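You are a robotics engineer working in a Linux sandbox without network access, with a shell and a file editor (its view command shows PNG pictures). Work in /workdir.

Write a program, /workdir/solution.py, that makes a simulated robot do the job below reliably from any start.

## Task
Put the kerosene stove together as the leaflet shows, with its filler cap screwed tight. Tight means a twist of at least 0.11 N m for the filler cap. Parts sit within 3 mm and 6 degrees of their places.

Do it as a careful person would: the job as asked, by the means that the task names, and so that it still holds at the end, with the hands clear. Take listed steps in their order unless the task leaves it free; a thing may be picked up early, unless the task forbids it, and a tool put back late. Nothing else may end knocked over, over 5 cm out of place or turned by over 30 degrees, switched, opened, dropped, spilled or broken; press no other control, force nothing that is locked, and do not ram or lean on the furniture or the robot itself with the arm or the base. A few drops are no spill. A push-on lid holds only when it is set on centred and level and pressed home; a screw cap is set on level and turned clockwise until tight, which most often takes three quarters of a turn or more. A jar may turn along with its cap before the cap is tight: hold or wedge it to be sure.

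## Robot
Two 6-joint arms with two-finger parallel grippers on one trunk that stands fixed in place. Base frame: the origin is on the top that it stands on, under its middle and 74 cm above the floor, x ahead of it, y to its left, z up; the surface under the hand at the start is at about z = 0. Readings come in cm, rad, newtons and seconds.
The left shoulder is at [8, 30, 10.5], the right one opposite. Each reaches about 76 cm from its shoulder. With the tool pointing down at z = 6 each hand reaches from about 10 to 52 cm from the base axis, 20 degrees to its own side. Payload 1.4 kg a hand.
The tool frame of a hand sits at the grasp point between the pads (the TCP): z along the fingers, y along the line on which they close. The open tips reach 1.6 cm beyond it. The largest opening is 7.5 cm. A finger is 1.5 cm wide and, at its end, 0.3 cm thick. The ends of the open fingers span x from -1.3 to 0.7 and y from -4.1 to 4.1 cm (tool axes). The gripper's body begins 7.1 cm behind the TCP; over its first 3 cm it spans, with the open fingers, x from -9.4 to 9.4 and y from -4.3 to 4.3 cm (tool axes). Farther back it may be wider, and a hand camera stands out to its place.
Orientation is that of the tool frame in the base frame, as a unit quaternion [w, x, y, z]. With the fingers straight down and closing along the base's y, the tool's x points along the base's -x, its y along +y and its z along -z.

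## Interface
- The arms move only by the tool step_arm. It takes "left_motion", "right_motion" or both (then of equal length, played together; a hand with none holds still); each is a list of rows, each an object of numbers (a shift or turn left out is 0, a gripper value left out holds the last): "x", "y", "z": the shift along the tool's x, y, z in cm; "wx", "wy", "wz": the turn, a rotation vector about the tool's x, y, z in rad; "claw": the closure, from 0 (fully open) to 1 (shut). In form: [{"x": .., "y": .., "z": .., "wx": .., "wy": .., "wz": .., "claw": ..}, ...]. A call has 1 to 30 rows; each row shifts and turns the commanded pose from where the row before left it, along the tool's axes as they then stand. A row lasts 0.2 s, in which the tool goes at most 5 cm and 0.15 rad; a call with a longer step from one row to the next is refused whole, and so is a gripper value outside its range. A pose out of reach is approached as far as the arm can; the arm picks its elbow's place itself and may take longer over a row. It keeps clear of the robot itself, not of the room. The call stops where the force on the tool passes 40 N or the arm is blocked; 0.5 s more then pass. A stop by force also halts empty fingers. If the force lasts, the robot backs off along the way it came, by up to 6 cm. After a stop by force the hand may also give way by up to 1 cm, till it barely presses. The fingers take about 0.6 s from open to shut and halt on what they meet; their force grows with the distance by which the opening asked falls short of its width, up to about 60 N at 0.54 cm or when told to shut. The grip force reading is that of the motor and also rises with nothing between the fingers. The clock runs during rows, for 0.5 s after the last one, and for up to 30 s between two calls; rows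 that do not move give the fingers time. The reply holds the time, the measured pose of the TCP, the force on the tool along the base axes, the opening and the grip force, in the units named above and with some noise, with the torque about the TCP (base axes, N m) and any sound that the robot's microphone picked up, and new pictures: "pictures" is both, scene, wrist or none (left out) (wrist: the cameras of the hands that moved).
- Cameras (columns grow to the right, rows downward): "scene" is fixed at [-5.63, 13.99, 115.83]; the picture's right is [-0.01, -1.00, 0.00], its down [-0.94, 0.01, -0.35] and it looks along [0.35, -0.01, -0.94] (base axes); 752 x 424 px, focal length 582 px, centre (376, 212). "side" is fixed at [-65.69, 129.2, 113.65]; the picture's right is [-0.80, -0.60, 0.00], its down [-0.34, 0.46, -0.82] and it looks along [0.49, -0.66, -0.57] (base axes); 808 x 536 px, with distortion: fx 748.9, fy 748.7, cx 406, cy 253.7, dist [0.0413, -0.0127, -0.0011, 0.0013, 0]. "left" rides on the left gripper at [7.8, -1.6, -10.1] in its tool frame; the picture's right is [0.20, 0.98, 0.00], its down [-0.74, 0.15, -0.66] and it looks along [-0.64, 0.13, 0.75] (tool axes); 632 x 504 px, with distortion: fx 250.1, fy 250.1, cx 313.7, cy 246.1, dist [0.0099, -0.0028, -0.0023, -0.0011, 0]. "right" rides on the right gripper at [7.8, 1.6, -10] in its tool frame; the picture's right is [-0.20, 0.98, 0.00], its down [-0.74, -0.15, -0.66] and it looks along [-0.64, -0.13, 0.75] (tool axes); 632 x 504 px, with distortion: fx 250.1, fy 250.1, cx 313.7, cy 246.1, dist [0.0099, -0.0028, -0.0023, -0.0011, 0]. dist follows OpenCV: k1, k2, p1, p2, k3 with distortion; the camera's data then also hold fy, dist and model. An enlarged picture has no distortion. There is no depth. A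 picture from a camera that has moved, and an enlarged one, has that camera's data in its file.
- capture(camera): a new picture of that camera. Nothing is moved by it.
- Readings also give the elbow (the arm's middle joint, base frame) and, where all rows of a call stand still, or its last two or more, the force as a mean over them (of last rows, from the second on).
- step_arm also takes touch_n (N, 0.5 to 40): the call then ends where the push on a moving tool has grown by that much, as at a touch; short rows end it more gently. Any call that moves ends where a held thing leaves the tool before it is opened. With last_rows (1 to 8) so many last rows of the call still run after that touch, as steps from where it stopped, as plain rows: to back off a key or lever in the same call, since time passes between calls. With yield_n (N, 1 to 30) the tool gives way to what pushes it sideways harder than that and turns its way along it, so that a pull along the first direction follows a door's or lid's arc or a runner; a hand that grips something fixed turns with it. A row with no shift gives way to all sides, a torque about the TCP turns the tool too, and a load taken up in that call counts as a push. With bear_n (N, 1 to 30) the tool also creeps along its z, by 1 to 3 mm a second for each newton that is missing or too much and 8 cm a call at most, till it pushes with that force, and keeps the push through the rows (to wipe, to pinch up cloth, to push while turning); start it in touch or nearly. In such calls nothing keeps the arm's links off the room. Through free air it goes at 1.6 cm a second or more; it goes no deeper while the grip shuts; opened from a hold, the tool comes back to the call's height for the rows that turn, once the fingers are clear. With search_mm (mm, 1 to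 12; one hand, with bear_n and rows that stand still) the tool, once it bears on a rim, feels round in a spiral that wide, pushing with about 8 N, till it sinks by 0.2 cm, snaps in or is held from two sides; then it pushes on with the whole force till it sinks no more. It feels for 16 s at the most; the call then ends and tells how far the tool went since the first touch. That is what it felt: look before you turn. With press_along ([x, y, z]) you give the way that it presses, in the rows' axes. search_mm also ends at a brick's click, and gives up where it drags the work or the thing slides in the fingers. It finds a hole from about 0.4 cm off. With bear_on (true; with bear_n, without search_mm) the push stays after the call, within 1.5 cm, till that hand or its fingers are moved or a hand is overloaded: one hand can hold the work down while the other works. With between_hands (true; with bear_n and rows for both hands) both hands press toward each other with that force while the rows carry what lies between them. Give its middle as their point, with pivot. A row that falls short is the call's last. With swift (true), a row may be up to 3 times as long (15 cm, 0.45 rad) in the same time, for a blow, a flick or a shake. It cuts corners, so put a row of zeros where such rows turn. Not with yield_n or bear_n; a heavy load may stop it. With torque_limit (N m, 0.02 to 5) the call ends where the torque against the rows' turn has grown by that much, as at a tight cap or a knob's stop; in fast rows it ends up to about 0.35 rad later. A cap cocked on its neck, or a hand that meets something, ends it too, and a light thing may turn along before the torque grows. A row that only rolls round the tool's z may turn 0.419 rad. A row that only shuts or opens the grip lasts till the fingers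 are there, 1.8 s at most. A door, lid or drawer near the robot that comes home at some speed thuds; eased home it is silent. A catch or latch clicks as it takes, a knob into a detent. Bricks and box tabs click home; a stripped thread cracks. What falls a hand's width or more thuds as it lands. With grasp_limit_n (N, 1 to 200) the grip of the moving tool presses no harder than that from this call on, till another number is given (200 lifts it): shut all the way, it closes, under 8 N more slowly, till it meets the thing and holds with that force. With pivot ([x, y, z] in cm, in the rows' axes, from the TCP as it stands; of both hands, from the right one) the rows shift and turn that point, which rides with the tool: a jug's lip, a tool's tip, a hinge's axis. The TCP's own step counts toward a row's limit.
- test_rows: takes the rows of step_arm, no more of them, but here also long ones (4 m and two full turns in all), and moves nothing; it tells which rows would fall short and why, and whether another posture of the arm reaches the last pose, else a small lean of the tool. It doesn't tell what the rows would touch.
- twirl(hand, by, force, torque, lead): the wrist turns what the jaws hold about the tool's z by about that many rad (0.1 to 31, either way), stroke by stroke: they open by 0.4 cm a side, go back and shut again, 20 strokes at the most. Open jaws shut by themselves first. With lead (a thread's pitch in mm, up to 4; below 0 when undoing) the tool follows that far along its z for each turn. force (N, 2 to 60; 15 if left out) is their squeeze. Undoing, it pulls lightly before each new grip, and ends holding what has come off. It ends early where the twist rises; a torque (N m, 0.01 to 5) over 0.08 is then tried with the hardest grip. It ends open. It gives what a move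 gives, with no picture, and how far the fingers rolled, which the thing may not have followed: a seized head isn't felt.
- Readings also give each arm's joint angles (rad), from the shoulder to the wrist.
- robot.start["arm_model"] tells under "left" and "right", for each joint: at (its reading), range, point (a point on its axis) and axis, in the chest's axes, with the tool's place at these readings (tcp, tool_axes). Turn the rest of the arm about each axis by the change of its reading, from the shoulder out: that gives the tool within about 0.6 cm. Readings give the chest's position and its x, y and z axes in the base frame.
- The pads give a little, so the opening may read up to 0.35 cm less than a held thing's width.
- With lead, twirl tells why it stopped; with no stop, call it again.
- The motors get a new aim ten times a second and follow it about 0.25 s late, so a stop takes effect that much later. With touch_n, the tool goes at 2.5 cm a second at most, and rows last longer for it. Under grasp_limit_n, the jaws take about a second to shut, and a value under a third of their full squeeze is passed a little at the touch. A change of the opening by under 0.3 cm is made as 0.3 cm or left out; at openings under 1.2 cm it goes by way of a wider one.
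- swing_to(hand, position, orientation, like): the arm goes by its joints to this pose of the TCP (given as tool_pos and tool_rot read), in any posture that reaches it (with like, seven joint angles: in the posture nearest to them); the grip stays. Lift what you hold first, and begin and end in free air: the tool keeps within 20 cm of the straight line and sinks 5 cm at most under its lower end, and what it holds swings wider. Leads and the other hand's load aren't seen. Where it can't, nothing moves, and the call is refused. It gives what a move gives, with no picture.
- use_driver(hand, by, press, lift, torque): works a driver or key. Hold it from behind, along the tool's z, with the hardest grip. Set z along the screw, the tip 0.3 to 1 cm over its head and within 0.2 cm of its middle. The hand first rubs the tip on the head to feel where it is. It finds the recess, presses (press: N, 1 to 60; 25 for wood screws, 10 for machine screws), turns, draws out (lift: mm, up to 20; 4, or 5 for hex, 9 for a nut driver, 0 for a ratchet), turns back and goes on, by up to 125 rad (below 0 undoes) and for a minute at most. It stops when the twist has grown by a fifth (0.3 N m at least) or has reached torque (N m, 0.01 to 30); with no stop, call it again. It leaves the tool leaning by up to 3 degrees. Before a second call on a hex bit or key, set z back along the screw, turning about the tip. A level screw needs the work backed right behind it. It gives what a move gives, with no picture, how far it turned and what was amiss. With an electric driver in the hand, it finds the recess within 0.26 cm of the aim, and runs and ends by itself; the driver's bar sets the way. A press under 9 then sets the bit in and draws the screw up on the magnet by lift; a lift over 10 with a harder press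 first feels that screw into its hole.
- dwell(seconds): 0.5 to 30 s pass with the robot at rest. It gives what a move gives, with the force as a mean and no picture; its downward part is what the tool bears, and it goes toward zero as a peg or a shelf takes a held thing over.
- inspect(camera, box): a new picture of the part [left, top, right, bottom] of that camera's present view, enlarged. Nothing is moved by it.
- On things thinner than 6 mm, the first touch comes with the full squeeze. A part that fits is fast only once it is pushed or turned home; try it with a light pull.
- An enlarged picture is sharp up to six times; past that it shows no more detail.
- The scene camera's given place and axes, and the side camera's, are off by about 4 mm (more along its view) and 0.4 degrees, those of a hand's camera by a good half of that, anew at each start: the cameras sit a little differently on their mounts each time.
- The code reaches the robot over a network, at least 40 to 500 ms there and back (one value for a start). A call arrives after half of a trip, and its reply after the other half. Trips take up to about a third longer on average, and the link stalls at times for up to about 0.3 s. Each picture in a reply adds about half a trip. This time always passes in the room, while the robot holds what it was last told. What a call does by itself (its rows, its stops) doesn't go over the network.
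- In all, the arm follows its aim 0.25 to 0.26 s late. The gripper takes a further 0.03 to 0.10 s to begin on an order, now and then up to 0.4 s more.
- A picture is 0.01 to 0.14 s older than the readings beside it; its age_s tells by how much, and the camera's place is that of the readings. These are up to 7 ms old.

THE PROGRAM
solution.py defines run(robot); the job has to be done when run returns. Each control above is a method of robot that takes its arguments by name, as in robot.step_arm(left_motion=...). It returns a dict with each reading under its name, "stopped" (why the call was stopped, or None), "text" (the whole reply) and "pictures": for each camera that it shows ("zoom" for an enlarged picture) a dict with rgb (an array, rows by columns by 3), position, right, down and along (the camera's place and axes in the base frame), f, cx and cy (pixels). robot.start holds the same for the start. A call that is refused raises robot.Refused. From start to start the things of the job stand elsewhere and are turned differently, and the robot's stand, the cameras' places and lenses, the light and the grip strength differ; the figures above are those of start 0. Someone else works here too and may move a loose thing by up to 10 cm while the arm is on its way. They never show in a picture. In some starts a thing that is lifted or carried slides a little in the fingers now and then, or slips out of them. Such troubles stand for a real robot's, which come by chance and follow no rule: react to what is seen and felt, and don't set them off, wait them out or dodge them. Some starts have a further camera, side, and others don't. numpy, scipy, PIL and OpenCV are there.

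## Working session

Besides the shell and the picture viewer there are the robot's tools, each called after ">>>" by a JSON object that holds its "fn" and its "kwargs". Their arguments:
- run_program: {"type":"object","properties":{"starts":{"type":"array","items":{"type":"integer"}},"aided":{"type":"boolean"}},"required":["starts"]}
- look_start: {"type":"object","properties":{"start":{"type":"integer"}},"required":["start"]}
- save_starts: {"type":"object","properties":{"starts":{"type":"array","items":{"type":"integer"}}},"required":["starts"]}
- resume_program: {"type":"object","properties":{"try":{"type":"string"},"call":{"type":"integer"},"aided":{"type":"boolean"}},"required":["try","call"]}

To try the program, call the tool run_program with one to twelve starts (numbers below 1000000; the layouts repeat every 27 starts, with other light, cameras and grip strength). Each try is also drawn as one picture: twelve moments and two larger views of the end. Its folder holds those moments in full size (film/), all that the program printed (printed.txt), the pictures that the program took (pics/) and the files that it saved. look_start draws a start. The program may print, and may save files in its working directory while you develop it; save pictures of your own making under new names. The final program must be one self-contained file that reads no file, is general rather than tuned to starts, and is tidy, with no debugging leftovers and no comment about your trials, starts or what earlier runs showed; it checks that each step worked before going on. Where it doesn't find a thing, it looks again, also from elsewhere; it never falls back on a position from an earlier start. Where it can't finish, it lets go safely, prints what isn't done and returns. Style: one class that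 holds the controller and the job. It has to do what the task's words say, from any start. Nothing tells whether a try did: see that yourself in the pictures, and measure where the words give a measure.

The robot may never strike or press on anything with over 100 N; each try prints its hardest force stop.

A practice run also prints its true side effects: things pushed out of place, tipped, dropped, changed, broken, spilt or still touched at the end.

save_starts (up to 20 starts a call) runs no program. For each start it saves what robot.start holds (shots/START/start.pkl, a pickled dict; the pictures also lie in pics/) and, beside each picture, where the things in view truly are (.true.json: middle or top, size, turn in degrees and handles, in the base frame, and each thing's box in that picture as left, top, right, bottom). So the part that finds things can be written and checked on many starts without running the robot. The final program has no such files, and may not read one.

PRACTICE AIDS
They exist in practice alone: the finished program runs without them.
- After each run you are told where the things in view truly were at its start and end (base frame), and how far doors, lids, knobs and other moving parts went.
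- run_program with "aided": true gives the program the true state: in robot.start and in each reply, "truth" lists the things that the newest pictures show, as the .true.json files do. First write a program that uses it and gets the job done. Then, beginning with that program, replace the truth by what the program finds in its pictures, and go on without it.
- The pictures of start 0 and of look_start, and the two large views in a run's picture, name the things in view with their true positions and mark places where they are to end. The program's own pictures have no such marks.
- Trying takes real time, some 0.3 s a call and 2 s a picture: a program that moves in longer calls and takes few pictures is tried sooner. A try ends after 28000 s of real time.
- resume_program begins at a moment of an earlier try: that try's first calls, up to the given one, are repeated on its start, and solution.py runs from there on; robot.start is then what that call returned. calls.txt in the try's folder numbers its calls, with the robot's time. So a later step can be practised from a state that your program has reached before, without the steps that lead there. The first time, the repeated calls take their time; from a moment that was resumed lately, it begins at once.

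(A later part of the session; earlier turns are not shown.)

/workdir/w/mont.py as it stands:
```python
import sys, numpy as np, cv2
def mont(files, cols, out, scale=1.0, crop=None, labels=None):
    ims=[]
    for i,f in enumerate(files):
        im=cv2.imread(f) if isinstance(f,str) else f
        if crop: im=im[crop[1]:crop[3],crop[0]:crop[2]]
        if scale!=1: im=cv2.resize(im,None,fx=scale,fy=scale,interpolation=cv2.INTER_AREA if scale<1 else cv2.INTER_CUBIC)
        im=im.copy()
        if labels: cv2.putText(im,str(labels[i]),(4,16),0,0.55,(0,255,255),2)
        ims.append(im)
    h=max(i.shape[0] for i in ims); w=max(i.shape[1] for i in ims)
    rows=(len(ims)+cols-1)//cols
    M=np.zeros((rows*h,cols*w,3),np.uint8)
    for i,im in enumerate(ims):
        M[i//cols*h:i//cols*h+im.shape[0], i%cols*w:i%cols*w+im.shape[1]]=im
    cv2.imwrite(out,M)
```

```bash
cd /workdir; cat w/src/b_est.py
```

```text
# How each kind is sought: the levels of its outline, the angle over which that repeats, the room it needs.
SOUGHT = {"tank": ((6.07, 8.7), 0, 10), "plate": ((2.1, 0.5), 0, 8), "drum": ((7.8,), 0, 6.5),
          "wide sleeve": ((9.8,), 0, 4.5), "narrow sleeve": ((11.4,), 0, 2.2), "spreader": ((1.3,), 0, 2.5),
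          "wick rack": ((2.4, 7.04), np.pi, 3), "leg rack": ((3.4, 14.27), np.pi, 2), "cap": ((1.46,), 0, 1),
          "support": ((3.3,), np.pi, 0.8)}
ON_TABLE = (0.002, 0.002, 0.03, 0.4, 0.4, 0.02)
ARM_DRIFT = np.array([0.0015, 0.0015, 0.0015, 0.0025, 0.0025, 0.003])
MODEL_NOISE = np.diag([0.002] * 3 + [0.015] * 3) ** 2



def make_grip(tips, width, opening, offset=0.0, yaws=None, tilts=(-0.15, 0.05, 0.2, 0.35, 0.5, 0.65, 0.85), cost=0.0):
    """Ways to take a standing thing: the fingertips' height, the width held and the opening before.

    The fingers close on a line at this offset from the thing's axis.
    """
    wall = width < 1
    pad = np.array([-0.5 if wall else 0.0, 0.0, 0.7])
    return [Record(pose=shift(0, offset, tips + 0.9 * np.cos(tilt) + 0.7 * abs(np.sin(tilt))) @ turn(1, np.pi - tilt) @ shift(*-pad),
                   yaws=np.radians(np.arange(0, 360, 15) if yaws is None else yaws), width=width, opening=opening,
                   cost=cost + abs(tilt - 0.2), wall=wall, tilt=tilt) for tilt in tilts]


GRIPS = {
    "cap": make_grip(0.3, 3.1, 5.0, tilts=(0,)),
    "wick tube": make_grip(3.9, 1.2, 2.6),
    "drum": make_grip(5.8, 0.3, 2.4, 7.66) + make_grip(5.8, 0.3, 2.4, -7.66),
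    "wide sleeve": make_grip(8.0, 0.3, 2.2, 5.78) + make_grip(8.0, 0.3, 2.2, -5.78),
    "narrow sleeve": make_grip(9.4, 5.64, 7.4) + make_grip(9.9, 0.3, 2.0, 2.67, cost=2) + make_grip(9.9, 0.3, 2.0, -2.67, cost=2),
    "spreader": make_grip(1.55, 1.58, 3.4),
    "leg": make_grip(10.6, 1.4, 3.0) + make_grip(7.5, 1.4, 3.0),
    "plate": make_grip(0.15, 5.95, 7.5, 9.52) + make_grip(0.15, 5.95, 7.5, -9.52),
    "support": make_grip(1.5, 1.12, 3.0, yaws=(0, 180)) + make_grip(1.9, 4.3, 6.0, yaws=(90, 270), cost=1.5),
}
# The turns after which a thing that is not round fits its place again.
SYMMETRY = {"plate": 2 * np.pi / 3, "support": np.pi}


class Trouble(Exception):
    """A step that did not work."""


class StoveBuilder:
    """Finds the parts, plans the grips and carries out the leaflet's steps."""

    def __init__(self, robot):
        self.robot = robot
        self.reply = robot.start
        self.state, self.spread = np.zeros(0), np.zeros((0, 0))
        self.things = []
        self.table = None
        self.scene = self.new_thing("camera", None, camera_pose(robot.start["pictures"]["scene"]),
                                    (0.007, 0.007, 0.007, 0.4, 0.4, 0.9))
        self.trunk = self.new_thing("trunk", None, np.eye(4), np.zeros(6))
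        self.arms = [self.new_arm(side) for side in SHOULDER]
        self.leaflet, self.tank, self.plate, self.drum, self.wide, self.narrow, self.spreader, self.cap = (
            self.new_thing(kind) for kind in
            ("leaflet", "tank", "plate", "drum", "wide sleeve", "narrow sleeve", "spreader", "cap"))
        self.wick_rack, self.leg_rack = self.new_thing("wick rack"), self.new_thing("leg rack")
        self.wicks = [self.new_thing("wick tube", self.wick_rack, shift(*at, RACK_FLOOR), (0.02, 0.02, 0, 0.04, 0.04, 0.02))
                      for at in WICK_RACK_HOLES]
        self.legs = [self.new_thing("leg", self.leg_rack, shift(*at, RACK_FLOOR), (0.015, 0.015, 0, 0.04, 0.04, 0.02))
                     for at in LEG_RACK_HOLES]
        self.supports = [self.new_thing("support") for _ in SLOTS]
        self.wall = self.new_thing("wall", self.leaflet, np.eye(4))

    # ------------------------------------------------------------ what is where

    def new_block(self, doubts):
        """Adds unknowns with these standard deviations to the filter."""
        block_ = slice(len(self.state), len(self.state) + len(doubts))
        self.state = np.pad(self.state, (0, len(doubts)))
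        self.spread = np.pad(self.spread, (0, len(doubts)))
        self.spread[block_, block_] = np.diag(np.square(doubts))
        return block_

    def new_thing(self, kind, parent=None, base=None, doubts=np.zeros(6)):
        thing = Record(kind=kind, shape=SHAPES.get(kind), parent=parent, base=base, block=self.new_block(doubts),
                       arm=None, seat=None, number=len(self.things))
        self.things.append(thing)
        return thing

    def new_arm(self, side):
        joints = read_joints(self.reply, side)
        arm = Record(side=side, joints=joints, command=joints, play=np.zeros(6), bias=np.zeros(6),
                     lag=JOINT_LAG, way=joints[None], in_step=False, calibrated=False,
                     opening=self.reply[side + "_grip_width"], held=None,
                     errors=self.new_block([0.03] * 6 + [0.01, 0.01, 0.015] + [0.0015] * 3),
                     drift=self.new_block(ARM_DRIFT))
        self.state[arm.errors][6:] = 0.005, 0.005, 0.025, 0.003, 0.001, 0.001
        arm.hand = self.new_thing("hand", None, np.eye(4))
        arm.hand.arm = arm
        arm.body = self.new_thing("arm", None, np.eye(4))
        arm.body.shape = arm_shape(side, joints)
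        mount = inverse(read_tool(self.reply, side)) @ camera_pose(self.reply["pictures"][side])
        arm.camera = self.new_thing("camera", arm.hand, mount, (0.003, 0.003, 0.003, 0.15, 0.15, 0.3))
        return arm

    def put(self, thing, parent, base, doubts=np.zeros(6)):
        """Starts a thing's estimate anew, at a pose in the axes of its parent."""
        thing.parent, thing.base = parent, base
        self.state[thing.block] = self.spread[thing.block] = self.spread[:, thing.block] = 0
        self.spread[thing.block, thing.block] = self.doubt(thing, doubts)

    def doubt(self, thing, doubts):
        """Covariance of a thing's pose from doubts in its own axes or, if it is held, in the tool's."""
        carry = adjoint(inverse(thing.base)) if thing.parent is not None and thing.parent.arm else np.eye(6)
        return carry @ np.diag(np.square(doubts)) @ carry.T

    def loosen(self, thing, doubts):
        self.spread[thing.block, thing.block] += self.doubt(thing, doubts)

    def joint_errors(self, arm, joints, play):
        """Matrix that gives, from the filter's state, what the true joints differ from their readings."""
        errors = np.zeros((6, len(self.state)))
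        errors[:, arm.drift] = np.eye(6)
        errors[:, arm.errors] = np.c_[np.eye(6), np.eye(6)[:, 1:4] * gravity_load(arm.side, joints),
                                      np.diag(play)[:, [0, 4, 5]]]
        return errors

    def true_joints(self, arm):
        return arm.joints + self.joint_errors(arm, arm.joints, arm.play) @ self.state

    def frame(self, thing):
        """A thing's pose, and the small step in base axes that each unknown gives it."""
        if thing is None:
            return np.eye(4), np.zeros((6, len(self.state)))
        if thing.arm:
            arm, joints = thing.arm, self.true_joints(thing.arm)
            return tool_pose(arm.side, joints), joint_screws(arm.side, joints) @ self.joint_errors(arm, arm.joints, arm.play)
        pose, slopes = self.frame(thing.parent)
        pose = pose @ thing.base @ to_pose(self.state[thing.block])
        slopes[:, thing.block] += adjoint(pose)
        return pose, slopes

    def pose(self, thing, within=None):
        """A thing's pose in base axes or in those of another thing."""
        if within is not None:
            return inverse(self.pose(within)) @ self.pose(thing)
        if thing.arm:
            return tool_pose(thing.arm.side, self.true_joints(thing.arm))
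        return (np.eye(4) if thing.parent is None else self.pose(thing.parent)) @ thing.base @ to_pose(self.state[thing.block])

    def known(self, thing):
        return thing is None or (thing.base is not None and self.known(thing.parent))

    def solid_things(self):
        return [thing for thing in self.things if thing.shape and self.known(thing)]

    def family(self, thing):
        """The thing and all that stands in it."""
        return [thing] + [member for child in self.things if child.parent is thing for member in self.family(child)]

    def relative(self, view, thing):
        """A thing's pose in a view's camera axes, and how the unknowns move it in its own axes."""
        (camera, camera_slopes), (pose, slopes) = self.frame(view.camera), self.frame(thing)
        return inverse(camera) @ pose, adjoint(inverse(pose)) @ (slopes - camera_slopes)

    def edges_in_view(self, view, thing, whole=False):
        """Edge points of a thing or of its whole family that nothing hides, in the thing's axes.

        Also gives their share of the points that the thing does not hide itself.
        """
        camera, own = self.pose(view.camera), inverse(self.pose(thing))
        eye, points, tangents = camera[:3, 3], [], []
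        for member in self.family(thing) if whole else [thing]:
            pose = self.pose(member)
            on_edge, along = outline(member.shape, apply(inverse(pose), eye))
            points.append(apply(pose, on_edge))
            tangents.append(along @ pose[:3, :3].T)
        points, tangents = np.vstack(points), np.vstack(tangents)
        ahead = apply(inverse(camera), points)
        facing = ~hidden_by(thing.shape, apply(own, points), apply(own, eye))
        keep = facing & in_picture(view, project(view, ahead)) & (ahead[:, 2] > 2)
        for other in self.solid_things():
            if keep.any() and other is not thing and not (other.kind == "arm" and view.camera is not self.scene):
                local = inverse(self.pose(other))
                keep[keep] = ~hidden_by(other.shape, apply(local, points[keep]), apply(local, eye))
        return apply(own, points[keep]), tangents[keep] @ own[:3, :3].T, keep.sum() / max(facing.sum(), 1)

    def match(self, view, thing, whole=False, extra=np.zeros(6)):
        """Fits a thing to a view without changing the estimate; extra is further doubt about its pose."""
        points, tangents, shown = self.edges_in_view(view, thing, whole)
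        if len(points) < 12:
            return Record(share=0.0, surprise=0.0, shown=0.0)
        pose, slopes = self.relative(view, thing)
        spread = slopes @ self.spread @ slopes.T + MODEL_NOISE + self.doubt(thing, extra)
        fit = match_outline(view, pose, spread, points, tangents)
        fit.pose, fit.extra, fit.shown = pose @ to_pose(fit.step), extra, shown
        return fit

    def accept(self, view, thing, fit):
        """Takes a fit into the filter."""
        self.loosen(thing, fit.extra)
        before = self.state.copy()
        for _ in range(3):
            pose, slopes = self.relative(view, thing)
            spread = slopes @ self.spread @ slopes.T + MODEL_NOISE
            step = to_step(inverse(pose) @ fit.pose) + slopes @ (self.state - before)
            self.state = before + self.spread @ slopes.T @ np.linalg.solve(spread, step)
        gain = self.spread @ slopes.T
        self.spread = self.spread - gain @ np.linalg.solve(np.eye(6) + fit.information @ spread, fit.information) @ gain.T
        self.spread = (self.spread + self.spread.T) / 2

    def see(self, view, thing, least=0.45, shown=0.0, **options):
        """Whether the thing shows where it is expected; if so, the estimate is improved."""
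        fit = self.match(view, thing, **options)
        good = fit.share > least and fit.surprise < 40 and fit.shown > shown
        if fit.shown > shown: self.note("  see", thing.kind, good, f"share {fit.share:.2f} shown {fit.shown:.2f} sur {fit.surprise:.0f}", fit.step * 10)
        if good:
            self.accept(view, thing, fit)
        return good

    def note(self, *words):
        print(f"[{self.robot.n if hasattr(type(self.robot), '_put') else ''}]", *[np.round(w, 2) if isinstance(w, (np.ndarray, float)) else w for w in words], flush=True)

    def hand_view(self, arm, point=None, zoom=2.0):
        """A picture from a hand's camera; enlarged around a point in base axes, if one is given."""
        if point is None:
            picture = self.robot.capture(camera=arm.side)["pictures"][arm.side]
        else:
            whole = make_view(self.robot.start["pictures"][arm.side], arm.camera)
            size = np.array(whole.rgb.shape[1::-1])
            middle = project(whole, apply(inverse(self.pose(arm.camera)), point))
            low = np.clip(middle - size / zoom / 2, 0, size - size / zoom).astype(int)
            box = [*low.tolist(), *(low + size / zoom).astype(int).tolist()]
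            picture = self.robot.inspect(camera=arm.side, box=box)["pictures"]["zoom"]
        view = make_view(picture, arm.camera)
        view.blocked = finger_mask(view, self.pose(arm.hand, arm.camera), arm.opening)
        return view

    def see_fingers(self, view, arm):
        """The fingers' outline tells how the camera sits on the hand."""
        shape = finger_shape(arm.opening)
        pose, slopes = self.relative(view, arm.hand)
        fit = match_outline(view, pose, slopes @ self.spread @ slopes.T + MODEL_NOISE, shape.points, shape.tangents)
        self.note("fingers", fit.share, fit.surprise, fit.step * 10)
        if fit.share > 0.6:
            fit.pose, fit.extra, fit.information = pose @ to_pose(fit.step), np.zeros(6), 0.2 * fit.information
            self.accept(view, arm.hand, fit)

    def unsure(self, view, thing):
        """How far off a thing may be, as seen from a camera."""
        slopes = self.relative(view, thing)[1][3:]
        return np.sqrt(np.trace(slopes @ self.spread @ slopes.T))

    def see_around(self, view):
        """Improves the estimates of all standing things near the camera that are not known well."""
        eye = self.pose(view.camera)[:3, 3]
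        standing = [thing for thing in self.solid_things() if thing.kind in SOUGHT and thing.parent is None]
        for thing in sorted(standing, key=lambda one: -one.shape.radius):
            if length(self.pose(thing)[:3, 3] - eye) < 42 and self.unsure(view, thing) > 0.15:
                self.see(view, thing, 0.55, shown=0.5, whole=thing.kind.endswith("rack"))

    # ------------------------------------------------------------ finding things

    def scene_view(self):
        """The scene camera's picture, pieced together from enlarged parts."""
        picture = self.robot.capture(camera="scene")["pictures"]["scene"]
        height, width = picture["rgb"].shape[:2]
        view = make_view(picture, self.scene)
        view.rgb, view.dist = np.zeros((3 * height, 3 * width, 3), np.uint8), None
        view.focal, view.centre = 3 * view.focal, 3 * view.centre + 1
        for column, row in product(range(3), repeat=2):
            left, top = int(column * 0.33 * width), int(row * 0.33 * height)
            box = [left, top, left + int(0.34 * width), top + int(0.34 * height)]
            tile = make_view(self.robot.inspect(camera="scene", box=box)["pictures"]["zoom"], self.scene)
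            scale = view.focal / tile.focal
            cv2.warpAffine(tile.rgb, np.c_[np.diag(scale), view.centre - scale * tile.centre], view.rgb.shape[1::-1],
                           view.rgb, cv2.INTER_LINEAR, cv2.BORDER_TRANSPARENT)
        return view

    def learn_table(self, view):
        """Notes the colour and extent of the table, and where the leaflet stands."""
        rgb = edge_map(view, self.pose(view.camera), 0)[1].astype(np.float32) + 4
        middle = rgb[np.ix_(abs(MAP_Y) < 40, abs(MAP_X - 30) < 25)].reshape(-1, 3)
        tint = np.log(cv2.blur(rgb, (3, 3)) / np.median(middle[middle[:, 0] > middle[:, 1]], 0))
        wooden = (tint.max(-1) - tint.min(-1) < 0.28) & (tint.mean(-1) > -1)
        wooden = cv2.morphologyEx(wooden.astype(np.uint8), cv2.MORPH_OPEN, np.ones((7, 7), np.uint8))
        _, labels, sizes, _ = cv2.connectedComponentsWithStats(wooden)
        largest = np.argwhere(labels == 1 + sizes[1:, cv2.CC_STAT_AREA].argmax())[:, ::-1]
        self.table = np.zeros_like(wooden)
        cv2.fillConvexPoly(self.table, cv2.boxPoints(cv2.minAreaRect(largest.astype(np.int32))).astype(np.int32), 1)
        self.find_leaflet(view, np.clip(tint[..., 2], 0, 0.7) * (tint[..., 0] > -0.25) * self.table)

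    def find_leaflet(self, view, paper):
        """The leaflet's foot is a straight border between paper and wood, with wood at both ends."""
        coarse = cv2.resize(paper, None, fx=0.5, fy=0.5, interpolation=cv2.INTER_AREA)
        found = []
        for yaw in np.radians(np.arange(-90, 90, 3)):
            kernel = np.zeros((113, 113), np.float32)
            for weight, x0, x1, y0, y1 in ((3, 0.3, 2.5, -20.7, 20.7), (-2, -2.5, -0.3, -20.7, 20.7),
                                           (-1, 0, 2, 21.5, 25), (-1, 0, 2, -25, -21.5)):
                spots = apply(turn(2, yaw), [(x0, y0, 0), (x1, y0, 0), (x1, y1, 0), (x0, y1, 0)])[:, :2] / MAP_STEP / 2 + 56
                strip = cv2.fillConvexPoly(np.zeros_like(kernel), np.round(spots * 8).astype(np.int32), 1, shift=3)
                kernel += weight * strip / strip.sum()
            merit = cv2.filter2D(coarse, -1, kernel, borderType=cv2.BORDER_CONSTANT)
            row, column = np.unravel_index(merit.argmax(), merit.shape)
            found.append((merit.max(), planar(MAP_X[2 * column], MAP_Y[2 * row], yaw)))
        poses = [pose for _, pose in sorted(found, key=lambda one: -one[0])[:8]]
        self.choose(view, self.leaflet, poses, (0, 0, 0.02, 0.5, 0.8, 0), 0)

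    def free_room(self, ignored=()):
        """Map of the distance from each place well within the table to the nearest known thing."""
        free = np.ones_like(self.table)
        for other in self.solid_things():
            if other not in ignored and other.kind != "arm" and other.parent is None:
                for piece in other.shape.pieces:
                    paint(free, apply(self.pose(other), piece), 0)
        within = cv2.distanceTransform(self.table, cv2.DIST_L2, 3) * MAP_STEP > 4
        return cv2.distanceTransform(free, cv2.DIST_L2, 3) * MAP_STEP * within

    def proposals(self, view, thing):
        """Likely poses of a thing that stands on the table."""
        levels, period, room = SOUGHT[thing.kind]
        self.put(thing, None, np.eye(4))
        members = [(member.shape, self.pose(member)) for member in self.family(thing)]
        thing.base = None
        points = np.vstack([apply(pose, shape.points) for shape, pose in members])
        tangents = np.vstack([shape.tangents @ pose[:3, :3].T for shape, pose in members])
        layers = []
        for level in levels:
            chosen = np.flatnonzero((abs(points[:, 2] - level) < 0.06) & (abs(tangents[:, 2]) < 0.1))
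            chosen = chosen[::len(chosen) // 80 + 1]
            if len(chosen):
                field, rgb = edge_map(view, self.pose(view.camera), level)
                layers.append((field, points[chosen], tangents[chosen]))
        best, yaws = np.zeros((2,) + self.table.shape, np.float32)
        for yaw in np.arange(0, period or 0.001, 0.45 / thing.shape.radius):
            merit = sum(level_merit(*layer, yaw) for layer in layers) / len(layers)
            yaws[merit > best] = yaw
            best = np.maximum(best, merit)
        if thing.kind == "support":
            red = cv2.blur(rgb[..., 0].astype(np.float32), (3, 3)) + 1
            best *= 1 - red / cv2.morphologyEx(red, cv2.MORPH_CLOSE, np.ones((17, 17), np.uint8))
        return peaks(best * (self.free_room() > room), yaws, 12)

    def best_turn(self, view, thing, pose):
        """The turn of a round thing at which its holes and sockets lie on edges."""
        seen = inverse(self.pose(view.camera)) @ pose
        shape = thing.shape
        low = np.maximum(project(view, apply(seen, shape.hull)).min(0) - 10, 0).astype(int)
        high = (project(view, apply(seen, shape.hull)).max(0) + 10).astype(int)
        field = cv2.GaussianBlur(edge_field(*gradients(view.rgb[low[1]:high[1], low[0]:high[0]])), (0, 0), 1)

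        def merit(yaw):
            pixels, normals, _ = edge_geometry(view, seen @ turn(2, yaw), shape.points[::2], shape.tangents[::2])
            return (pick_pixels(field, (pixels - low)[None])[0] * doubled(normals)).sum()

        return pose @ turn(2, max(np.radians(np.arange(-180, 180, 1.5)), key=merit))

    def choose(self, view, thing, poses, doubts, least):
        """Takes the one of these poses that fits the view best, if it fits well enough."""
        best = Record(share=-1.0)
        for pose in poses:
            self.put(thing, None, pose, doubts)
            fit = self.match(view, thing, whole=True)
            fit.base, fit.share = pose, fit.share * min(1, 2.5 * fit.shown)
            best = max(best, fit, key=lambda one: one.share)
            if best.share > 0.75 or (best.share > 0.5 and best.share > 2 * fit.share):
                break
        if best.share <= least:
            thing.base = None
            return False
        self.put(thing, None, best.base, doubts)
        self.accept(view, thing, best)
        return True

    def find(self, view, thing):
        """Seeks a thing anywhere on the table."""
        poses = self.proposals(view, thing)
        if thing in (self.tank, self.plate):
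            poses = (self.best_turn(view, thing, pose) for pose in poses[:3])
        return self.choose(view, thing, poses, ON_TABLE, 0.33 if thing.shape.radius > 5 else 0.5)
```

```bash
cd /workdir; cat w/src/c_motion.py w/src/d_plan.py
```

```text
    # ------------------------------------------------------------ moving

    def order(self, control, **arguments):
        """Calls a control that moves the robot and takes in the readings."""
        self.reply = getattr(self.robot, control)(**arguments)
        for arm in self.arms:
            joints = np.round(read_joints(self.reply, arm.side) / ENCODER_STEP) * ENCODER_STEP
            steps = np.diff(np.vstack([arm.joints, arm.way + joints - arm.way[-1]]), axis=0)
            for step in steps:
                arm.play = np.clip(arm.play - step / JOINT_PLAY, -1, 1)
            travel = abs(steps).sum(0)
            kept = np.exp(-travel - 0.3 * travel.max())
            self.state[arm.drift] *= kept
            self.spread[arm.drift] *= kept[:, None]
            self.spread[:, arm.drift] *= kept
            self.spread[arm.drift, arm.drift] += np.diag(ARM_DRIFT ** 2 * (1 - kept ** 2) + (travel > 0) * ENCODER_STEP ** 2 / 12)
            arm.joints, arm.way, arm.opening = joints, joints[None], self.reply[arm.side + "_grip_width"]
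            arm.body.shape = arm_shape(arm.side, joints)
        return self.reply

    def swing(self, arm, joints):
        """Goes to a posture by an absolute order, after which the commanded pose is known."""
        pose = tool_pose(arm.side, joints)
        self.order("swing_to", hand=arm.side, position=pose[:3, 3].tolist(),
                   orientation=np.roll(Rotation.from_matrix(pose[:3, :3]).as_quat(), 1).tolist())
        arm.command, arm.in_step = joints, not self.reply["stopped"]

    def move(self, arm, stretches, pace=0.85, opening=None, free=True, **options):
        """Follows lists of postures, given as joint readings, and slows down at the end of each list.

        Each command leads its joint by what friction holds it back.  Moves in free air improve that lead.
        """
        way = arm.joints[None]
        for postures in stretches:
            way = np.vstack([way, paced(arm.side, np.vstack([way[-1], postures]), pace)[1:]])
        steps = np.diff(way, axis=0)
        lead = np.clip(arm.command - arm.joints - arm.bias, -1.2 * arm.lag, 1.2 * arm.lag)
        rows = []
        for step, joints in zip(steps, way[1:]):
            lead = lead + np.minimum(abs(step) / 0.001, 1) * (np.sign(step) * arm.lag - lead)
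            rows += rows_between(tool_pose(arm.side, arm.command), tool_pose(arm.side, joints + arm.bias + lead))
            arm.command = joints + arm.bias + lead
        if opening is not None:
            rows[0]["claw"] = 1 - opening / FULL_OPENING
        parts = np.array_split(rows, (len(rows) + 29) // 30)
        for part, stretch in zip(parts, np.array_split(np.vstack([way, way[-1]]), len(parts))):
            arm.way = stretch
            if self.order("step_arm", **{arm.side + "_motion": list(part)}, **options)["stopped"]:
                arm.command, arm.in_step = arm.joints, False
                raise Trouble(f"the {arm.side} arm stopped: {self.reply['stopped']}")
        miss = way[-1] - arm.joints
        if free and abs(miss).max() > 0.06:
            raise Trouble(f"the {arm.side} arm fell short")
        if free:
            miss = np.clip(miss, -0.012, 0.012) * (abs(steps).sum(0) > 0.003)
            arm.bias = arm.bias + 0.4 * miss
            arm.lag = np.clip(arm.lag + 0.2 * miss * np.sign(lead), 0.4 * JOINT_LAG, 2 * JOINT_LAG)

    def unfold(self, arm):
        """From the starting posture up, back and aside, clear of the scene camera's view."""
        tucked = np.r_[arm.joints[0], TUCKED[1:]]
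        self.move(arm, [[arm.joints + (0, -0.3, -0.1, 0, 0, 0), tucked, np.r_[PARKED[arm.side][0], TUCKED[1:]]]], free=False)
        self.swing(arm, PARKED[arm.side])

    def readings_for(self, arm, postures):
        """The joint readings at which the arm, going by these true postures, has them."""
        play, last, readings = arm.play, self.true_joints(arm), []
        for joints in postures:
            play = np.where(abs(joints - last) > 2e-4, np.sign(last - joints), play)
            readings.append(joints - self.joint_errors(arm, joints - self.state[arm.errors][:6], play) @ self.state)
            last = joints
        return np.clip(readings, JOINT_LOW + 0.02, JOINT_HIGH - 0.02)

    def travel(self, arm, goal, opening=None):
        """Goes to a true posture by a free way, and meanwhile sets the opening."""
        if np.isnan(goal).any():
            raise Trouble(f"a place is out of the {arm.side} arm's reach")
        stops = self.route(arm, goal, max(arm.opening, opening or 0))
        self.move(arm, self.readings_for(arm, stops)[:, None], opening=opening)

    def park(self, arm):
        if not self.is_parked(arm):
            self.travel(arm, PARKED[arm.side] + self.state[arm.errors][:6])

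    def glide(self, arm, goals, pace=0.4, **options):
        """Takes the hand along straight lines to these true poses."""
        start, postures = self.pose(arm.hand), []
        for goal in goals:
            step = to_step(inverse(start) @ goal)
            count = int(length(step[3:]) + 10 * length(step[:3])) + 1
            postures += [solve_joints(arm.side, start @ to_pose(step * (k + 1) / count)) for k in range(count)]
            start = goal
        if np.isnan(postures).any():
            raise Trouble(f"a place is out of the {arm.side} arm's reach")
        self.move(arm, [self.readings_for(arm, postures)], pace, **options)

    def miss(self, thing, goal):
        """The turn and shift, in base axes, that would bring a thing to a goal pose."""
        pose = self.pose(thing)
        return np.r_[to_step(goal @ inverse(pose))[:3], goal[:3, 3] - pose[:3, 3]]

    def nudge(self, arm, thing, goal, slack, **options):
        """A small move of the hand or what it holds.  A joint that moves stops a little amiss, so few are used."""
        joints = self.true_joints(arm)
        slopes = adjoint(shift(*-self.pose(thing)[:3, 3])) @ joint_screws(arm.side, joints) / np.array(slack)[:, None]
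        wanted = self.miss(thing, goal) / slack
        best = np.inf, None
        for used in list(product((0, 1), repeat=6))[1:]:
            part = slopes * used
            change = np.linalg.solve(part.T @ part + np.eye(6) * 300, part.T @ wanted)
            cost = ((wanted - part @ change) ** 2).sum() + ((part * JOINT_SCATTER) ** 2).sum() + 300 * change @ change
            best = min(best, (cost, change), key=lambda one: one[0])
        self.move(arm, [self.readings_for(arm, [joints + best[1]])], 0.3, **options)

    def settle(self, arm, thing, goal, slack):
        """Nudges the hand or what it holds until it is at a goal pose within the slack."""
        for _ in range(5):
            self.note("  miss", self.miss(thing, goal) * 10)
            if abs(self.miss(thing, goal) / slack).max() < 1:
                return
            self.nudge(arm, thing, goal, slack)

    def set_fingers(self, arm, opening, **options):
        self.order("step_arm", **{arm.side + "_motion": [{"claw": 1 - opening / FULL_OPENING}]}, **options)

    # ------------------------------------------------------------ planning

    def clearance(self, balls, ignored=()):
        """For each row of balls, how far it keeps from the table and from the things on it; 3 at most."""
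        flat = balls.reshape(-1, 4)
        gaps = np.minimum(flat[:, 2] - flat[:, 3] + 0.2, 3)
        for thing in self.solid_things():
            if thing not in ignored:
                pose = self.pose(thing)
                hull = apply(pose, thing.shape.hull)
                near = np.flatnonzero(flat[:, 2] - flat[:, 3] < hull[:, 2].max() + 3)
                for axis in (0, 1):
                    beyond = abs(flat[near, axis] - (hull[:, axis].max() + hull[:, axis].min()) / 2) - flat[near, 3]
                    near = near[beyond < np.ptp(hull[:, axis]) / 2 + 3]
                if len(near):
                    distance = distance_to(thing.shape, apply(inverse(pose), flat[near, :3]))
                    gaps[near] = np.minimum(gaps[near], distance - flat[near, 3])
        return gaps.reshape(balls.shape[:-1]).min(-1)

    def free_height(self, thing, pose):
        """How far a thing has to be lifted from a pose to be clear of all around it and free to go sideways."""
        ignored, balls = self.family(thing) + [arm.body for arm in self.arms], shape_balls(thing.shape, 2.0)
        aside = np.array([np.eye(4)] + [shift(*polar(far, k * np.pi / 2)) for far in (1.7, 3.4) for k in range(4)])
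        for height in np.arange(1.5, 16, 1.0):
            gaps = self.clearance(moved_balls(aside @ shift(z=height) @ pose, balls), ignored)
            if gaps[0] > 1.25 and gaps[1:].reshape(2, 4).min(0).max() > 0.9:
                break
        return height

    def strain(self, arm, tools, heights, opening, ignored=()):
        """How awkward each tool pose is, also when raised by these heights; infinite where it cannot be had."""
        joints = np.array([solve_joints(arm.side, shift(z=height) @ tools) for height in heights])
        room = joint_room(joints - self.state[arm.errors][:6]).min(0)
        fit = np.flatnonzero(room > (0.06 if arm.calibrated else 0.1))
        costs = np.full(len(tools), np.inf)
        if len(fit):
            joints = joints[:, fit]
            reach = wrist_reach(joints).min(0)
            gap = self.clearance(arm_balls(arm.side, joints, hand_balls(opening)),
                                 [*ignored] + [other.body for other in self.arms]).min(0)
            cost = (0.04 / room[fit] + 0.6 * joints[0, :, 4] ** 2 + 0.3 / (joints[0, :, 2] - 0.3)
                    + 4 / np.maximum(reach - 4, 1) + 0.02 * reach + 2.5 * np.exp(-np.maximum(gap, 0) / 0.3))
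            costs[fit] = np.where((gap > 0.08) & (reach > 7), cost, np.inf)
        return costs

    def blindness(self, arm, tools, point, ignored):
        """For each tool pose, whether something hides a point from the hand's camera."""
        eyes = apply(tools, self.pose(arm.camera, arm.hand)[None, :3, 3])[:, 0]
        hidden = np.zeros(len(tools), bool)
        for thing in self.solid_things():
            if thing not in ignored and thing.kind != "arm" and length(self.pose(thing)[:2, 3] - point[:2]) < 25:
                local = inverse(self.pose(thing))
                hidden |= hidden_by(thing.shape, apply(local, np.tile(point, (len(tools), 1))), apply(local, eyes))
        return hidden

    def taking(self, arm, thing, pose):
        """For each grip, the cost of taking a thing from a pose at each of the grip's yaws."""
        lift = self.free_height(thing, pose)
        costs = []
        for grip in GRIPS[thing.kind]:
            tools = pose @ turn(2, grip.yaws) @ grip.pose
            heights = (0, lift / 2, max(lift, self.rise(thing, grip)))
            costs.append(self.strain(arm, tools, heights, grip.opening) + grip.cost)
        return costs

    def setting(self, arm, thing, seat):
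        """For each grip, the cost of setting a thing into a seat at each of the grip's yaws."""
        pose = self.pose(seat.parent) @ seat.pose
        lift = self.free_height(thing, pose)
        mouth = apply(pose, (0, 0, seat.depth + 0.3))
        costs = []
        for grip in GRIPS[thing.kind]:
            tools = pose @ turn(2, grip.yaws) @ grip.pose
            cost = self.strain(arm, tools, (0, lift / 2, max(lift, self.rise(thing, grip))), grip.width + 1.0, [thing])
            if thing.shape.radius < 2.5 and np.isfinite(cost).any():
                cost += 2 * self.blindness(arm, shift(z=seat.depth) @ tools, mouth, [thing])
            costs.append(cost)
        return costs

    def rise(self, thing, grip):
        """How far the hand has to be raised from a grip for the fingers to be well above the thing."""
        return thing.shape.height - grip.pose[2, 3] + 3.2

    def plan(self, things, seats, arms):
        """The easiest way for one of the arms to take one of the things to one of the seats."""
        best = Record(cost=np.inf)
        for arm in arms:
            def distance(pose):
                return length(pose[:2, 3] - SHOULDER[arm.side][:2])

            picks = [(thing, self.taking(arm, thing, self.pose(thing))) for thing in things]
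            picks = [(thing, costs) for thing, costs in picks if np.isfinite(np.hstack(costs)).any()]
            places = [(seat, self.setting(arm, things[0], seat)) for seat in seats if picks]
            for (thing, pick), (seat, place), (k, grip) in product(picks, places, enumerate(GRIPS[things[0].kind])):
                turns = grip.yaws - grip.yaws[:, None]
                costs = pick[k][:, None] + place[k] + (0 if self.is_parked(arm) else -0.7)
                if thing.kind in SYMMETRY:
                    costs[np.cos(2 * np.pi * turns / SYMMETRY[thing.kind]) < 0.999] = np.inf
                costs += 0.06 * (distance(self.pose(thing)) - min(distance(self.pose(other)) for other in things))
                costs += 0.15 * (max(distance(self.pose(other.parent) @ other.pose) for other in seats)
                                 - distance(self.pose(seat.parent) @ seat.pose)) * (len(seats) > 3)
                i, j = np.unravel_index(costs.argmin(), costs.shape)
                if costs[i, j] < best.cost:
                    best = Record(cost=costs[i, j], arm=arm, thing=thing, seat=seat, grip=grip,
                                  hold=turn(2, grip.yaws[i]) @ grip.pose, target=seat.pose @ turn(2, turns[i, j]))
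        return best

    def is_parked(self, arm):
        return abs(arm.joints - PARKED[arm.side]).max() < 0.1

    def route(self, arm, goal, opening):
        """Postures, as true joint angles, by which the arm gets to a goal posture without touching anything."""
        start = self.true_joints(arm)
        in_hand, ignored = [hand_balls(opening)], [arm.body]
        if arm.held:
            in_hand.append(moved_balls(self.pose(arm.held, arm.hand), shape_balls(arm.held.shape)))
            ignored.append(arm.held)
        in_hand = np.vstack(in_hand)

        ends = np.array([start, goal])
        end_gaps = self.clearance(arm_balls(arm.side, ends, in_hand), ignored)

        def is_clear(postures):
            away = length(tool_pose(arm.side, postures)[:, None, :3, 3] - tool_pose(arm.side, ends)[:, :3, 3])
            needed = np.minimum((end_gaps - 0.3 + 0.1 * away).min(1), 1.8)
            return (self.clearance(arm_balls(arm.side, postures, in_hand), ignored) > needed) & (wrist_reach(postures) > 5)

        random = np.random.default_rng(0)
        stops = [raised(arm.side, end, height) for end in ends for height in (2, 4, 7, 11, 15, 20, 26)]
        stops += [np.r_[end[0], TUCKED[1:4], other[4:]] for end in ends for other in ends]
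        stops += list(np.clip(start + random.random((80, 1)) * (goal - start) + random.normal(0, 0.3, (80, 6))
                              - (0, 0.3, 0.2, 0, 0, 0), JOINT_LOW + 0.12, JOINT_HIGH - 0.12))
        stops = np.vstack([ends, np.array(stops)[is_clear(np.array(stops))]])
        lengths = length((stops[:, None] - stops) * (1.5, 1.5, 1.5, 1, 1, 0.6)) + 0.2
        checked = set()
        for _ in range(250):
            following = dijkstra(lengths, indices=1, return_predecessors=True)[1]
            if following[0] < 0:
                break
            way = [0]
            while way[-1] != 1:
                way.append(following[way[-1]])
            for leg in sorted(set(zip(way, way[1:])) - checked):
                if not is_clear(densely(stops[list(leg)], 0.025)).all():
                    lengths[leg] = lengths[leg[::-1]] = np.inf
                    break
                checked.add(leg)
            else:
                return stops[way[1:]]
        raise Trouble(f"no free way for the {arm.side} arm")
```

```bash
cd /workdir; cat w/src/e_job.py
```

```text
    # ------------------------------------------------------------ handling parts

    def calibrate(self, arm):
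        """Looks at the tank, or else at another large thing, from several sides to learn the arm's errors."""
        yaws = np.radians(np.arange(0, 360, 15))
        for landmark in (self.tank, self.plate, self.drum, self.wide):
            middle = shift(*self.pose(landmark)[:2, 3], max(self.pose(member)[2, 3] + member.shape.height
                                                            for member in self.family(landmark)))
            tools = np.vstack([middle @ turn(2, yaws) @ turn(1, np.pi - tilt) @ shift(1, 0, -away)
                               for tilt in (0.3, 0.5, 0.7, 0.9) for away in (9, 14, 20)])
            costs = self.strain(arm, tools, (0, -4), FULL_OPENING)
            if np.isfinite(costs).sum() > 5:
                break
        postures = solve_joints(arm.side, tools)
        for opening in (6.0, 4.0, 2.0):
            goal = postures[costs.argmin()]
            costs += 5 * np.exp(-length(np.nan_to_num(postures - goal)) ** 2 / 0.8)
            self.travel(arm, goal, opening)
            view = self.hand_view(arm)
            self.see_fingers(view, arm)
            self.see_around(view)
        arm.calibrated = True
        self.note("errors", self.state[arm.errors] * 100, self.state[arm.camera.block] * 10)

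    def take(self, job):
        """Looks at a part from above, grips it and lifts it clear."""
        arm, thing, grip = job.arm, job.thing, job.grip
        above = shift(z=self.rise(thing, grip))
        self.travel(arm, solve_joints(arm.side, above @ self.pose(thing) @ job.hold), grip.opening)
        view = self.hand_view(arm)
        self.see_around(view)
        if not self.see(view, thing, 0.35):
            raise Trouble(f"the {thing.kind} is not where it was")
        goal = self.pose(thing) @ job.hold
        self.glide(arm, [shift(z=self.rise(thing, grip) - 0.8) @ goal, goal])
        self.settle(arm, arm.hand, goal, (0.03, 0.03, 0.03, 0.1, 0.1, 0.12))
        lift = self.free_height(thing, self.pose(thing))
        astray = to_step(self.pose(thing, arm.hand) @ job.hold)
        self.set_fingers(arm, 0)
        self.note("width", arm.opening, self.reply[arm.side + "_finger_force"], "astray", astray * 10)
        if abs(arm.opening - grip.width) > 0.5 or arm.opening < 0.05:
            raise Trouble(f"the fingers missed the {thing.kind}")
        self.put(thing, arm.hand, to_pose(astray * (0, 1, 0, 1, 0, 1)) @ inverse(job.hold),
                 (0.04, 0.02, 0.06, 0.1, 0.05, 0.08) if grip.wall else (0.008, 0.015, 0.015, 0.06, 0.02, 0.06))
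        arm.held = thing
        self.glide(arm, [shift(z=lift + 0.3) @ self.pose(arm.hand)], free=False)

    def aim(self, job, zoom=False):
        """Looks at the held part and at what it goes into."""
        seat = self.pose(job.seat.parent) @ job.target
        view = self.hand_view(job.arm, apply(seat, (0, 0, job.seat.depth + 1.5)) if zoom else None)
        if not self.see(view, job.seat.parent, 0.4):
            self.note("PARENT NOT SEEN")
        if not self.see(view, job.thing, 0.35) and not self.see(view, job.thing, 0.35, extra=(0.01, 0.12, 0.01, 0.4, 0.02, 0.4)):
            self.note("HELD NOT SEEN")

    def set_in(self, job):
        """Carries the held part over its seat, lines it up and lowers it in."""
        arm, thing, seat = job.arm, job.thing, job.seat

        def target(height):
            return shift(z=height) @ self.pose(seat.parent) @ job.target

        def tool(height):
            return target(height) @ self.pose(arm.hand, thing)

        lift = max(self.free_height(thing, target(0)), seat.depth + 1.5)
        self.travel(arm, solve_joints(arm.side, tool(lift)))
        self.aim(job)
        self.glide(arm, [tool(lift - 0.5), tool(seat.depth + 0.5)])
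        small = thing.shape.radius < 2.5
        fine = 0.05 if small and thing is not self.cap else 0.1
        slack = np.array([0.015, 0.015, {"plate": 0.008, "support": 0.015}.get(thing.kind, 0.3), fine, fine, 0.25])
        for attempt in range(3):
            self.aim(job, small)
            self.settle(arm, thing, target(seat.depth + 0.4), slack)
            deep = max(seat.depth - 0.7, -0.2)
            self.nudge(arm, thing, target(deep), slack * (1.5, 1.5, 1, 1, 1, 0.6), free=False)
            self.note("dip", self.miss(thing, target(deep)) * 10, "F", self.reply[arm.side + "_force"])
            if thing is self.cap or self.miss(thing, target(seat.depth))[5] > 0.25:
                break
            self.glide(arm, [shift(z=0.5) @ self.pose(arm.hand)])
        if thing is not self.cap:
            self.glide(arm, [tool(-0.3)], 0.3, free=False)
            self.note("down", self.miss(thing, target(0)) * 10, "F", self.reply[arm.side + "_force"])

    def let_go(self, job):
        arm, thing = job.arm, job.thing
        self.set_fingers(arm, min(job.grip.width + 1.0, FULL_OPENING))
        arm.held = None
        self.put(thing, job.seat.parent, job.target, (0.02, 0.02, 0.02, 0.05, 0.05, 0.2))
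        self.glide(arm, [shift(z=self.rise(thing, job.grip)) @ self.pose(arm.hand)], free=False)
        if not arm.in_step:
            self.swing(arm, arm.joints)
        self.see(self.hand_view(arm), thing)
        self.note("seated", to_step(inverse(job.target) @ self.pose(thing, job.seat.parent)) * 10)

    def screw(self, job):
        arm = job.arm
        for _ in range(2):
            self.order("twirl", hand=arm.side, by=9, force=15, torque=0.2, lead=2)
            self.note(self.reply["text"][-600:], self.reply["stopped"], self.miss(job.thing, self.pose(job.seat.parent) @ job.target) * 10)
        arm.command, arm.in_step = arm.joints, False

    def survey(self):
        view = self.scene_view()
        if self.table is None:
            self.learn_table(view)
        for thing in self.things:
            if thing.kind in SOUGHT and not self.known(thing):
                self.find(view, thing)

    def mount(self, things, seats):
        job = self.plan([thing for thing in things if self.known(thing)], seats, self.arms)
        if np.isinf(job.cost):
            raise Trouble(f"no way to take the {things[0].kind} to its place")
        self.note("=====", job.thing.kind, job.arm.side, job.cost, "tilt", job.grip.tilt, "t", self.reply["t"])
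        for arm in self.arms:
            if arm is not job.arm:
                self.park(arm)
        if not job.arm.calibrated:
            self.calibrate(job.arm)
            return
        things.remove(job.thing)
        seats.remove(job.seat)
        self.take(job)
        self.set_in(job)
        if job.thing is self.cap:
            self.screw(job)
        self.let_go(job)

    # ------------------------------------------------------------ the job

    def steps(self):
        """The leaflet's steps: the parts of each, and the seats that they go into."""
        def seat(parent, place, mouth, floor):
            return Record(parent=parent, pose=place @ shift(z=floor), depth=mouth - floor)

        middle = np.eye(4)
        return [([self.cap], [seat(self.tank, shift(*FILLER), NECK_TOP, CAP_SEAT)]),
                (self.wicks, [seat(self.tank, shift(*at), BURNER_TOP, WICK_SEAT) for at in WICK_HOLES]),
                ([self.drum], [seat(self.tank, middle, 9.41, BURNER_TOP)]),
                ([self.wide], [seat(self.tank, middle, 9.38, BURNER_TOP)]),
                ([self.narrow], [seat(self.tank, middle, 9.64, BURNER_TOP)]),
                ([self.spreader], [seat(self.narrow, middle, 11.4, 10.4)]),
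                (self.legs, [seat(self.tank, shift(*at), SOCKET_TOP, LEG_SEAT) for at in SOCKETS]),
                ([self.plate], [seat(self.tank, middle, LEG_SEAT + 14.9, LEG_SEAT + 13.45)]),
                (self.supports, [seat(self.plate, slot, 1.26, 0.5) for slot in SLOTS])]
```

```bash
cd /workdir; sed -n 328,358p w/src/a_base.py; cat w/px.py; cat w/dbg.py; ls w
```

```text
    "wick rack": rack_shape(7.4, 4.0, 2.4),
    "leg rack": rack_shape(6.2, 2.7, 3.4),
    "leaflet": make_shape(lines=frame_lines(14.8, 20.7, 0, LEAFLET_BOARD),
                          boxes=[block(14.8, 20.7, -0.4, 0, LEAFLET_BOARD)], spacing=0.8),
    "wall": make_shape(boxes=[block(5, 150, 0, 150, shift(23))]),
    "trunk": make_shape(
        solids=[(0, 0, 0, 5.2, 0, 4.5), (0, 0, 0, 4.0, 4, 11.5), (-16, 0, 0, 2, 53, 70)]
        + [(x, y, 0, 4.2, 0, 14) for x, y, _ in SHOULDER.values()],
        boxes=[block(1.7, 1.7, 0, 47, shift(z=10) @ turn(1, -0.35)), block(5, 7, 60, 72, shift(-11))]
        + [block(3.8, 10.2, 0, 0.8, shift(x, y)) for x, y, _ in SHOULDER.values()]),
}


def arm_shape(side, joints):
    """An arm as it hides things and as the other arm has to avoid it."""
    _, upper, fore, pitch, _, _, tool = links(side, joints)
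    return make_shape(boxes=[block(4, 4, -3, UPPER_ARM + 3, upper), block(5, 3.5, -3, FOREARM + 3, fore),
                             block(7, 4, -3, WRIST + 3, pitch @ shift(-3)), block(9.8, 4.5, -17, 1.6, tool)])


def outline(shape, eye):
    """Points and directions of a shape's edges for an eye given in the shape's axes."""
    points, tangents = [shape.points], [shape.tangents]
    for x, y, radius, z0, z1 in shape.rods:
        toward = eye[:2] - (x, y)
        for side in (-1, 1) if length(toward) > radius else ():
            dx, dy = polar(radius, np.arctan2(toward[1], toward[0]) + side * np.arccos(radius / length(toward)))
            on_line, along = sample_line((x + dx, y + dy, z0), (x + dx, y + dy, z1), shape.spacing)
            points.append(on_line)
            tangents.append(along)
    return np.vstack(points), np.vstack(tangents)
"""Logging proxy and replay robot."""
import pickle,time,os,glob,numpy as np,cv2,json
def strip(r):
    r=dict(r); r.pop('text',None) if not r.get('stopped') and 'keep' not in r else None
    r['pictures']={c:{k:v for k,v in p.items() if k!='rgb'} for c,p in (r.get('pictures') or {}).items()}
    return r
class Proxy:
    def __init__(s,robot):
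        s._r=robot; s.start=robot.start; s.Refused=robot.Refused; s.n=0; s.f=open('calls.pkl','wb'); s._put('start',{},robot.start)
    def _put(s,name,k,r):
        q=strip(r)
        if name not in('step_arm','capture','inspect') or any(x in k for x in('bear_n','touch_n')): q['text']=r.get('text')
        pickle.dump((name,k,q),s.f); s.f.flush()
    def __getattr__(s,name):
        def f(**k):
            r=getattr(s._r,name)(**k); s.n+=1; s._put(name,k,r); return r
        return f
def calls(run):
    f=open(f'/workdir/runs/{run}/calls.pkl','rb'); L=[]
    while True:
        try: L.append(pickle.load(f))
        except EOFError: return L
_N={}
def picfile(run,n,c):
    if run not in _N:
        nums=sorted({int(os.path.basename(f).split('_')[0]) for f in glob.glob(f'/workdir/runs/{run}/pics/*.png')})
        _N[run]=dict(zip([i for i,x in enumerate(calls(run)) if x[2]['pictures']],nums))
    return f'/workdir/runs/{run}/pics/{_N[run][n]:03d}_{c}.png'
def fill(run,n,r):
    r=dict(r); r['pictures']={c:dict(p,rgb=cv2.imread(picfile(run,n,c))[...,::-1].copy()) for c,p in r['pictures'].items()}
    return r
class End(BaseException): pass
class Replay:
    class Refused(Exception): pass
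    def __init__(s,run,stop=None):
        s.run=run; s.L=calls(run); s.n=0; s.start=fill(run,0,s.L[0][2]); s.stop=stop
    def __getattr__(s,name):
        def f(**k):
            s.n+=1
            if s.n>=len(s.L) or s.n==s.stop or s.L[s.n][0]!=name: raise End(s.n,name)
            return fill(s.run,s.n,s.L[s.n][2])
        return f
import sys,pickle,time,cv2,numpy as np,json
sys.path.insert(0,'/workdir/w')
from mont import mont
np.set_printoptions(precision=3,suppress=True,linewidth=200)
import stove as S
from stove import *
def overlay(b,view,things,k=1,im=None,col=(0,0,255)):
    if im is None: im=cv2.resize(np.ascontiguousarray(view.rgb[...,::-1]),None,fx=k,fy=k,interpolation=cv2.INTER_CUBIC if k>1 else cv2.INTER_AREA)
    for t in things:
        P,_,_=b.edges_in_view(view,t)
        for u in project(view,apply(b.pose(t,view.camera),P)): cv2.circle(im,(int(((u[0]+.5)*k-.5)*8),int(((u[1]+.5)*k-.5)*8)),5,col,-1,cv2.LINE_AA,3)
    return im

from px import *
class R8:
    def __init__(s,L): s.start=L[0][2]; s.q=[r for n,k,r in L if k.get('camera')=='scene']
    def capture(s,**k): return s.q.pop(0)
    inspect=capture
import glob,os
def survey_builder(s):
    """builder with arms parked and the scene view of layout s"""
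    runs=sorted(glob.glob(f'/workdir/runs/*_start{s}/calls.pkl'))
    if runs:
        run=runs[0].split('/')[-2]; L=calls(run); i=[n for n,c in enumerate(L) if c[0]=='capture' and c[1]['camera']=='scene'][0]
        L=[(c[0],c[1],fill(run,n,c[2])) for n,c in enumerate(L[:i+10]) if n==0 or n>=i]; q=PARKED
    else:
        L=pickle.load(open(f'/workdir/runs/008_start{s}/log.pkl','rb')); q={h:np.array([0,-1.1,1,-.3,0,0]) for h in PARKED}
    b=StoveBuilder(R8(L))
    for a in b.arms: a.body.shape=arm_shape(a.side,q[a.side])
    v=b.scene_view()
    return b,v
def topmap(b,v):
    im=edge_map(v,b.pose(b.scene),0)[1][...,::-1].copy(); im[b.table==0]//=2
    for t in b.solid_things():
        if t.kind not in ('arm','trunk'):
            P=apply(b.pose(t),t.shape.points); e=b.pose(b.scene)[:3,3]; P=e+(P-e)*(e[2]/(e[2]-P[:,2:]))
            for u in (P[:,:2]-(MAP_X[0],MAP_Y[0]))/MAP_STEP: cv2.circle(im,(int(u[0]),int(u[1])),1,(0,0,255),-1)
    return np.ascontiguousarray(im.transpose(1,0,2)[::-1,::-1])
__pycache__
build.py
cams10.pkl
dbg.py
dev.py
ef.py
fits.pkl
fits2.pkl
kin.py
lay
lg.py
m0.png
m1.png
m2.png
mont.py
o1.txt
o2.txt
px.py
s_geo.py
s_survey.py
sim.py
src
stove.py
t1.py
t10.py
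t11.py
t12.py
t13.py
t14.py
t15.py
t16.py
t17.py
t18.py
t19.py
t2.py
t20.py
t21.py
t22.py
t23.py
t3.py
t4.py
t5.py
t6.py
t7.py
t8.py
t9.py
tab.py
tp.pkl
tp2.pkl
vis0.py
```

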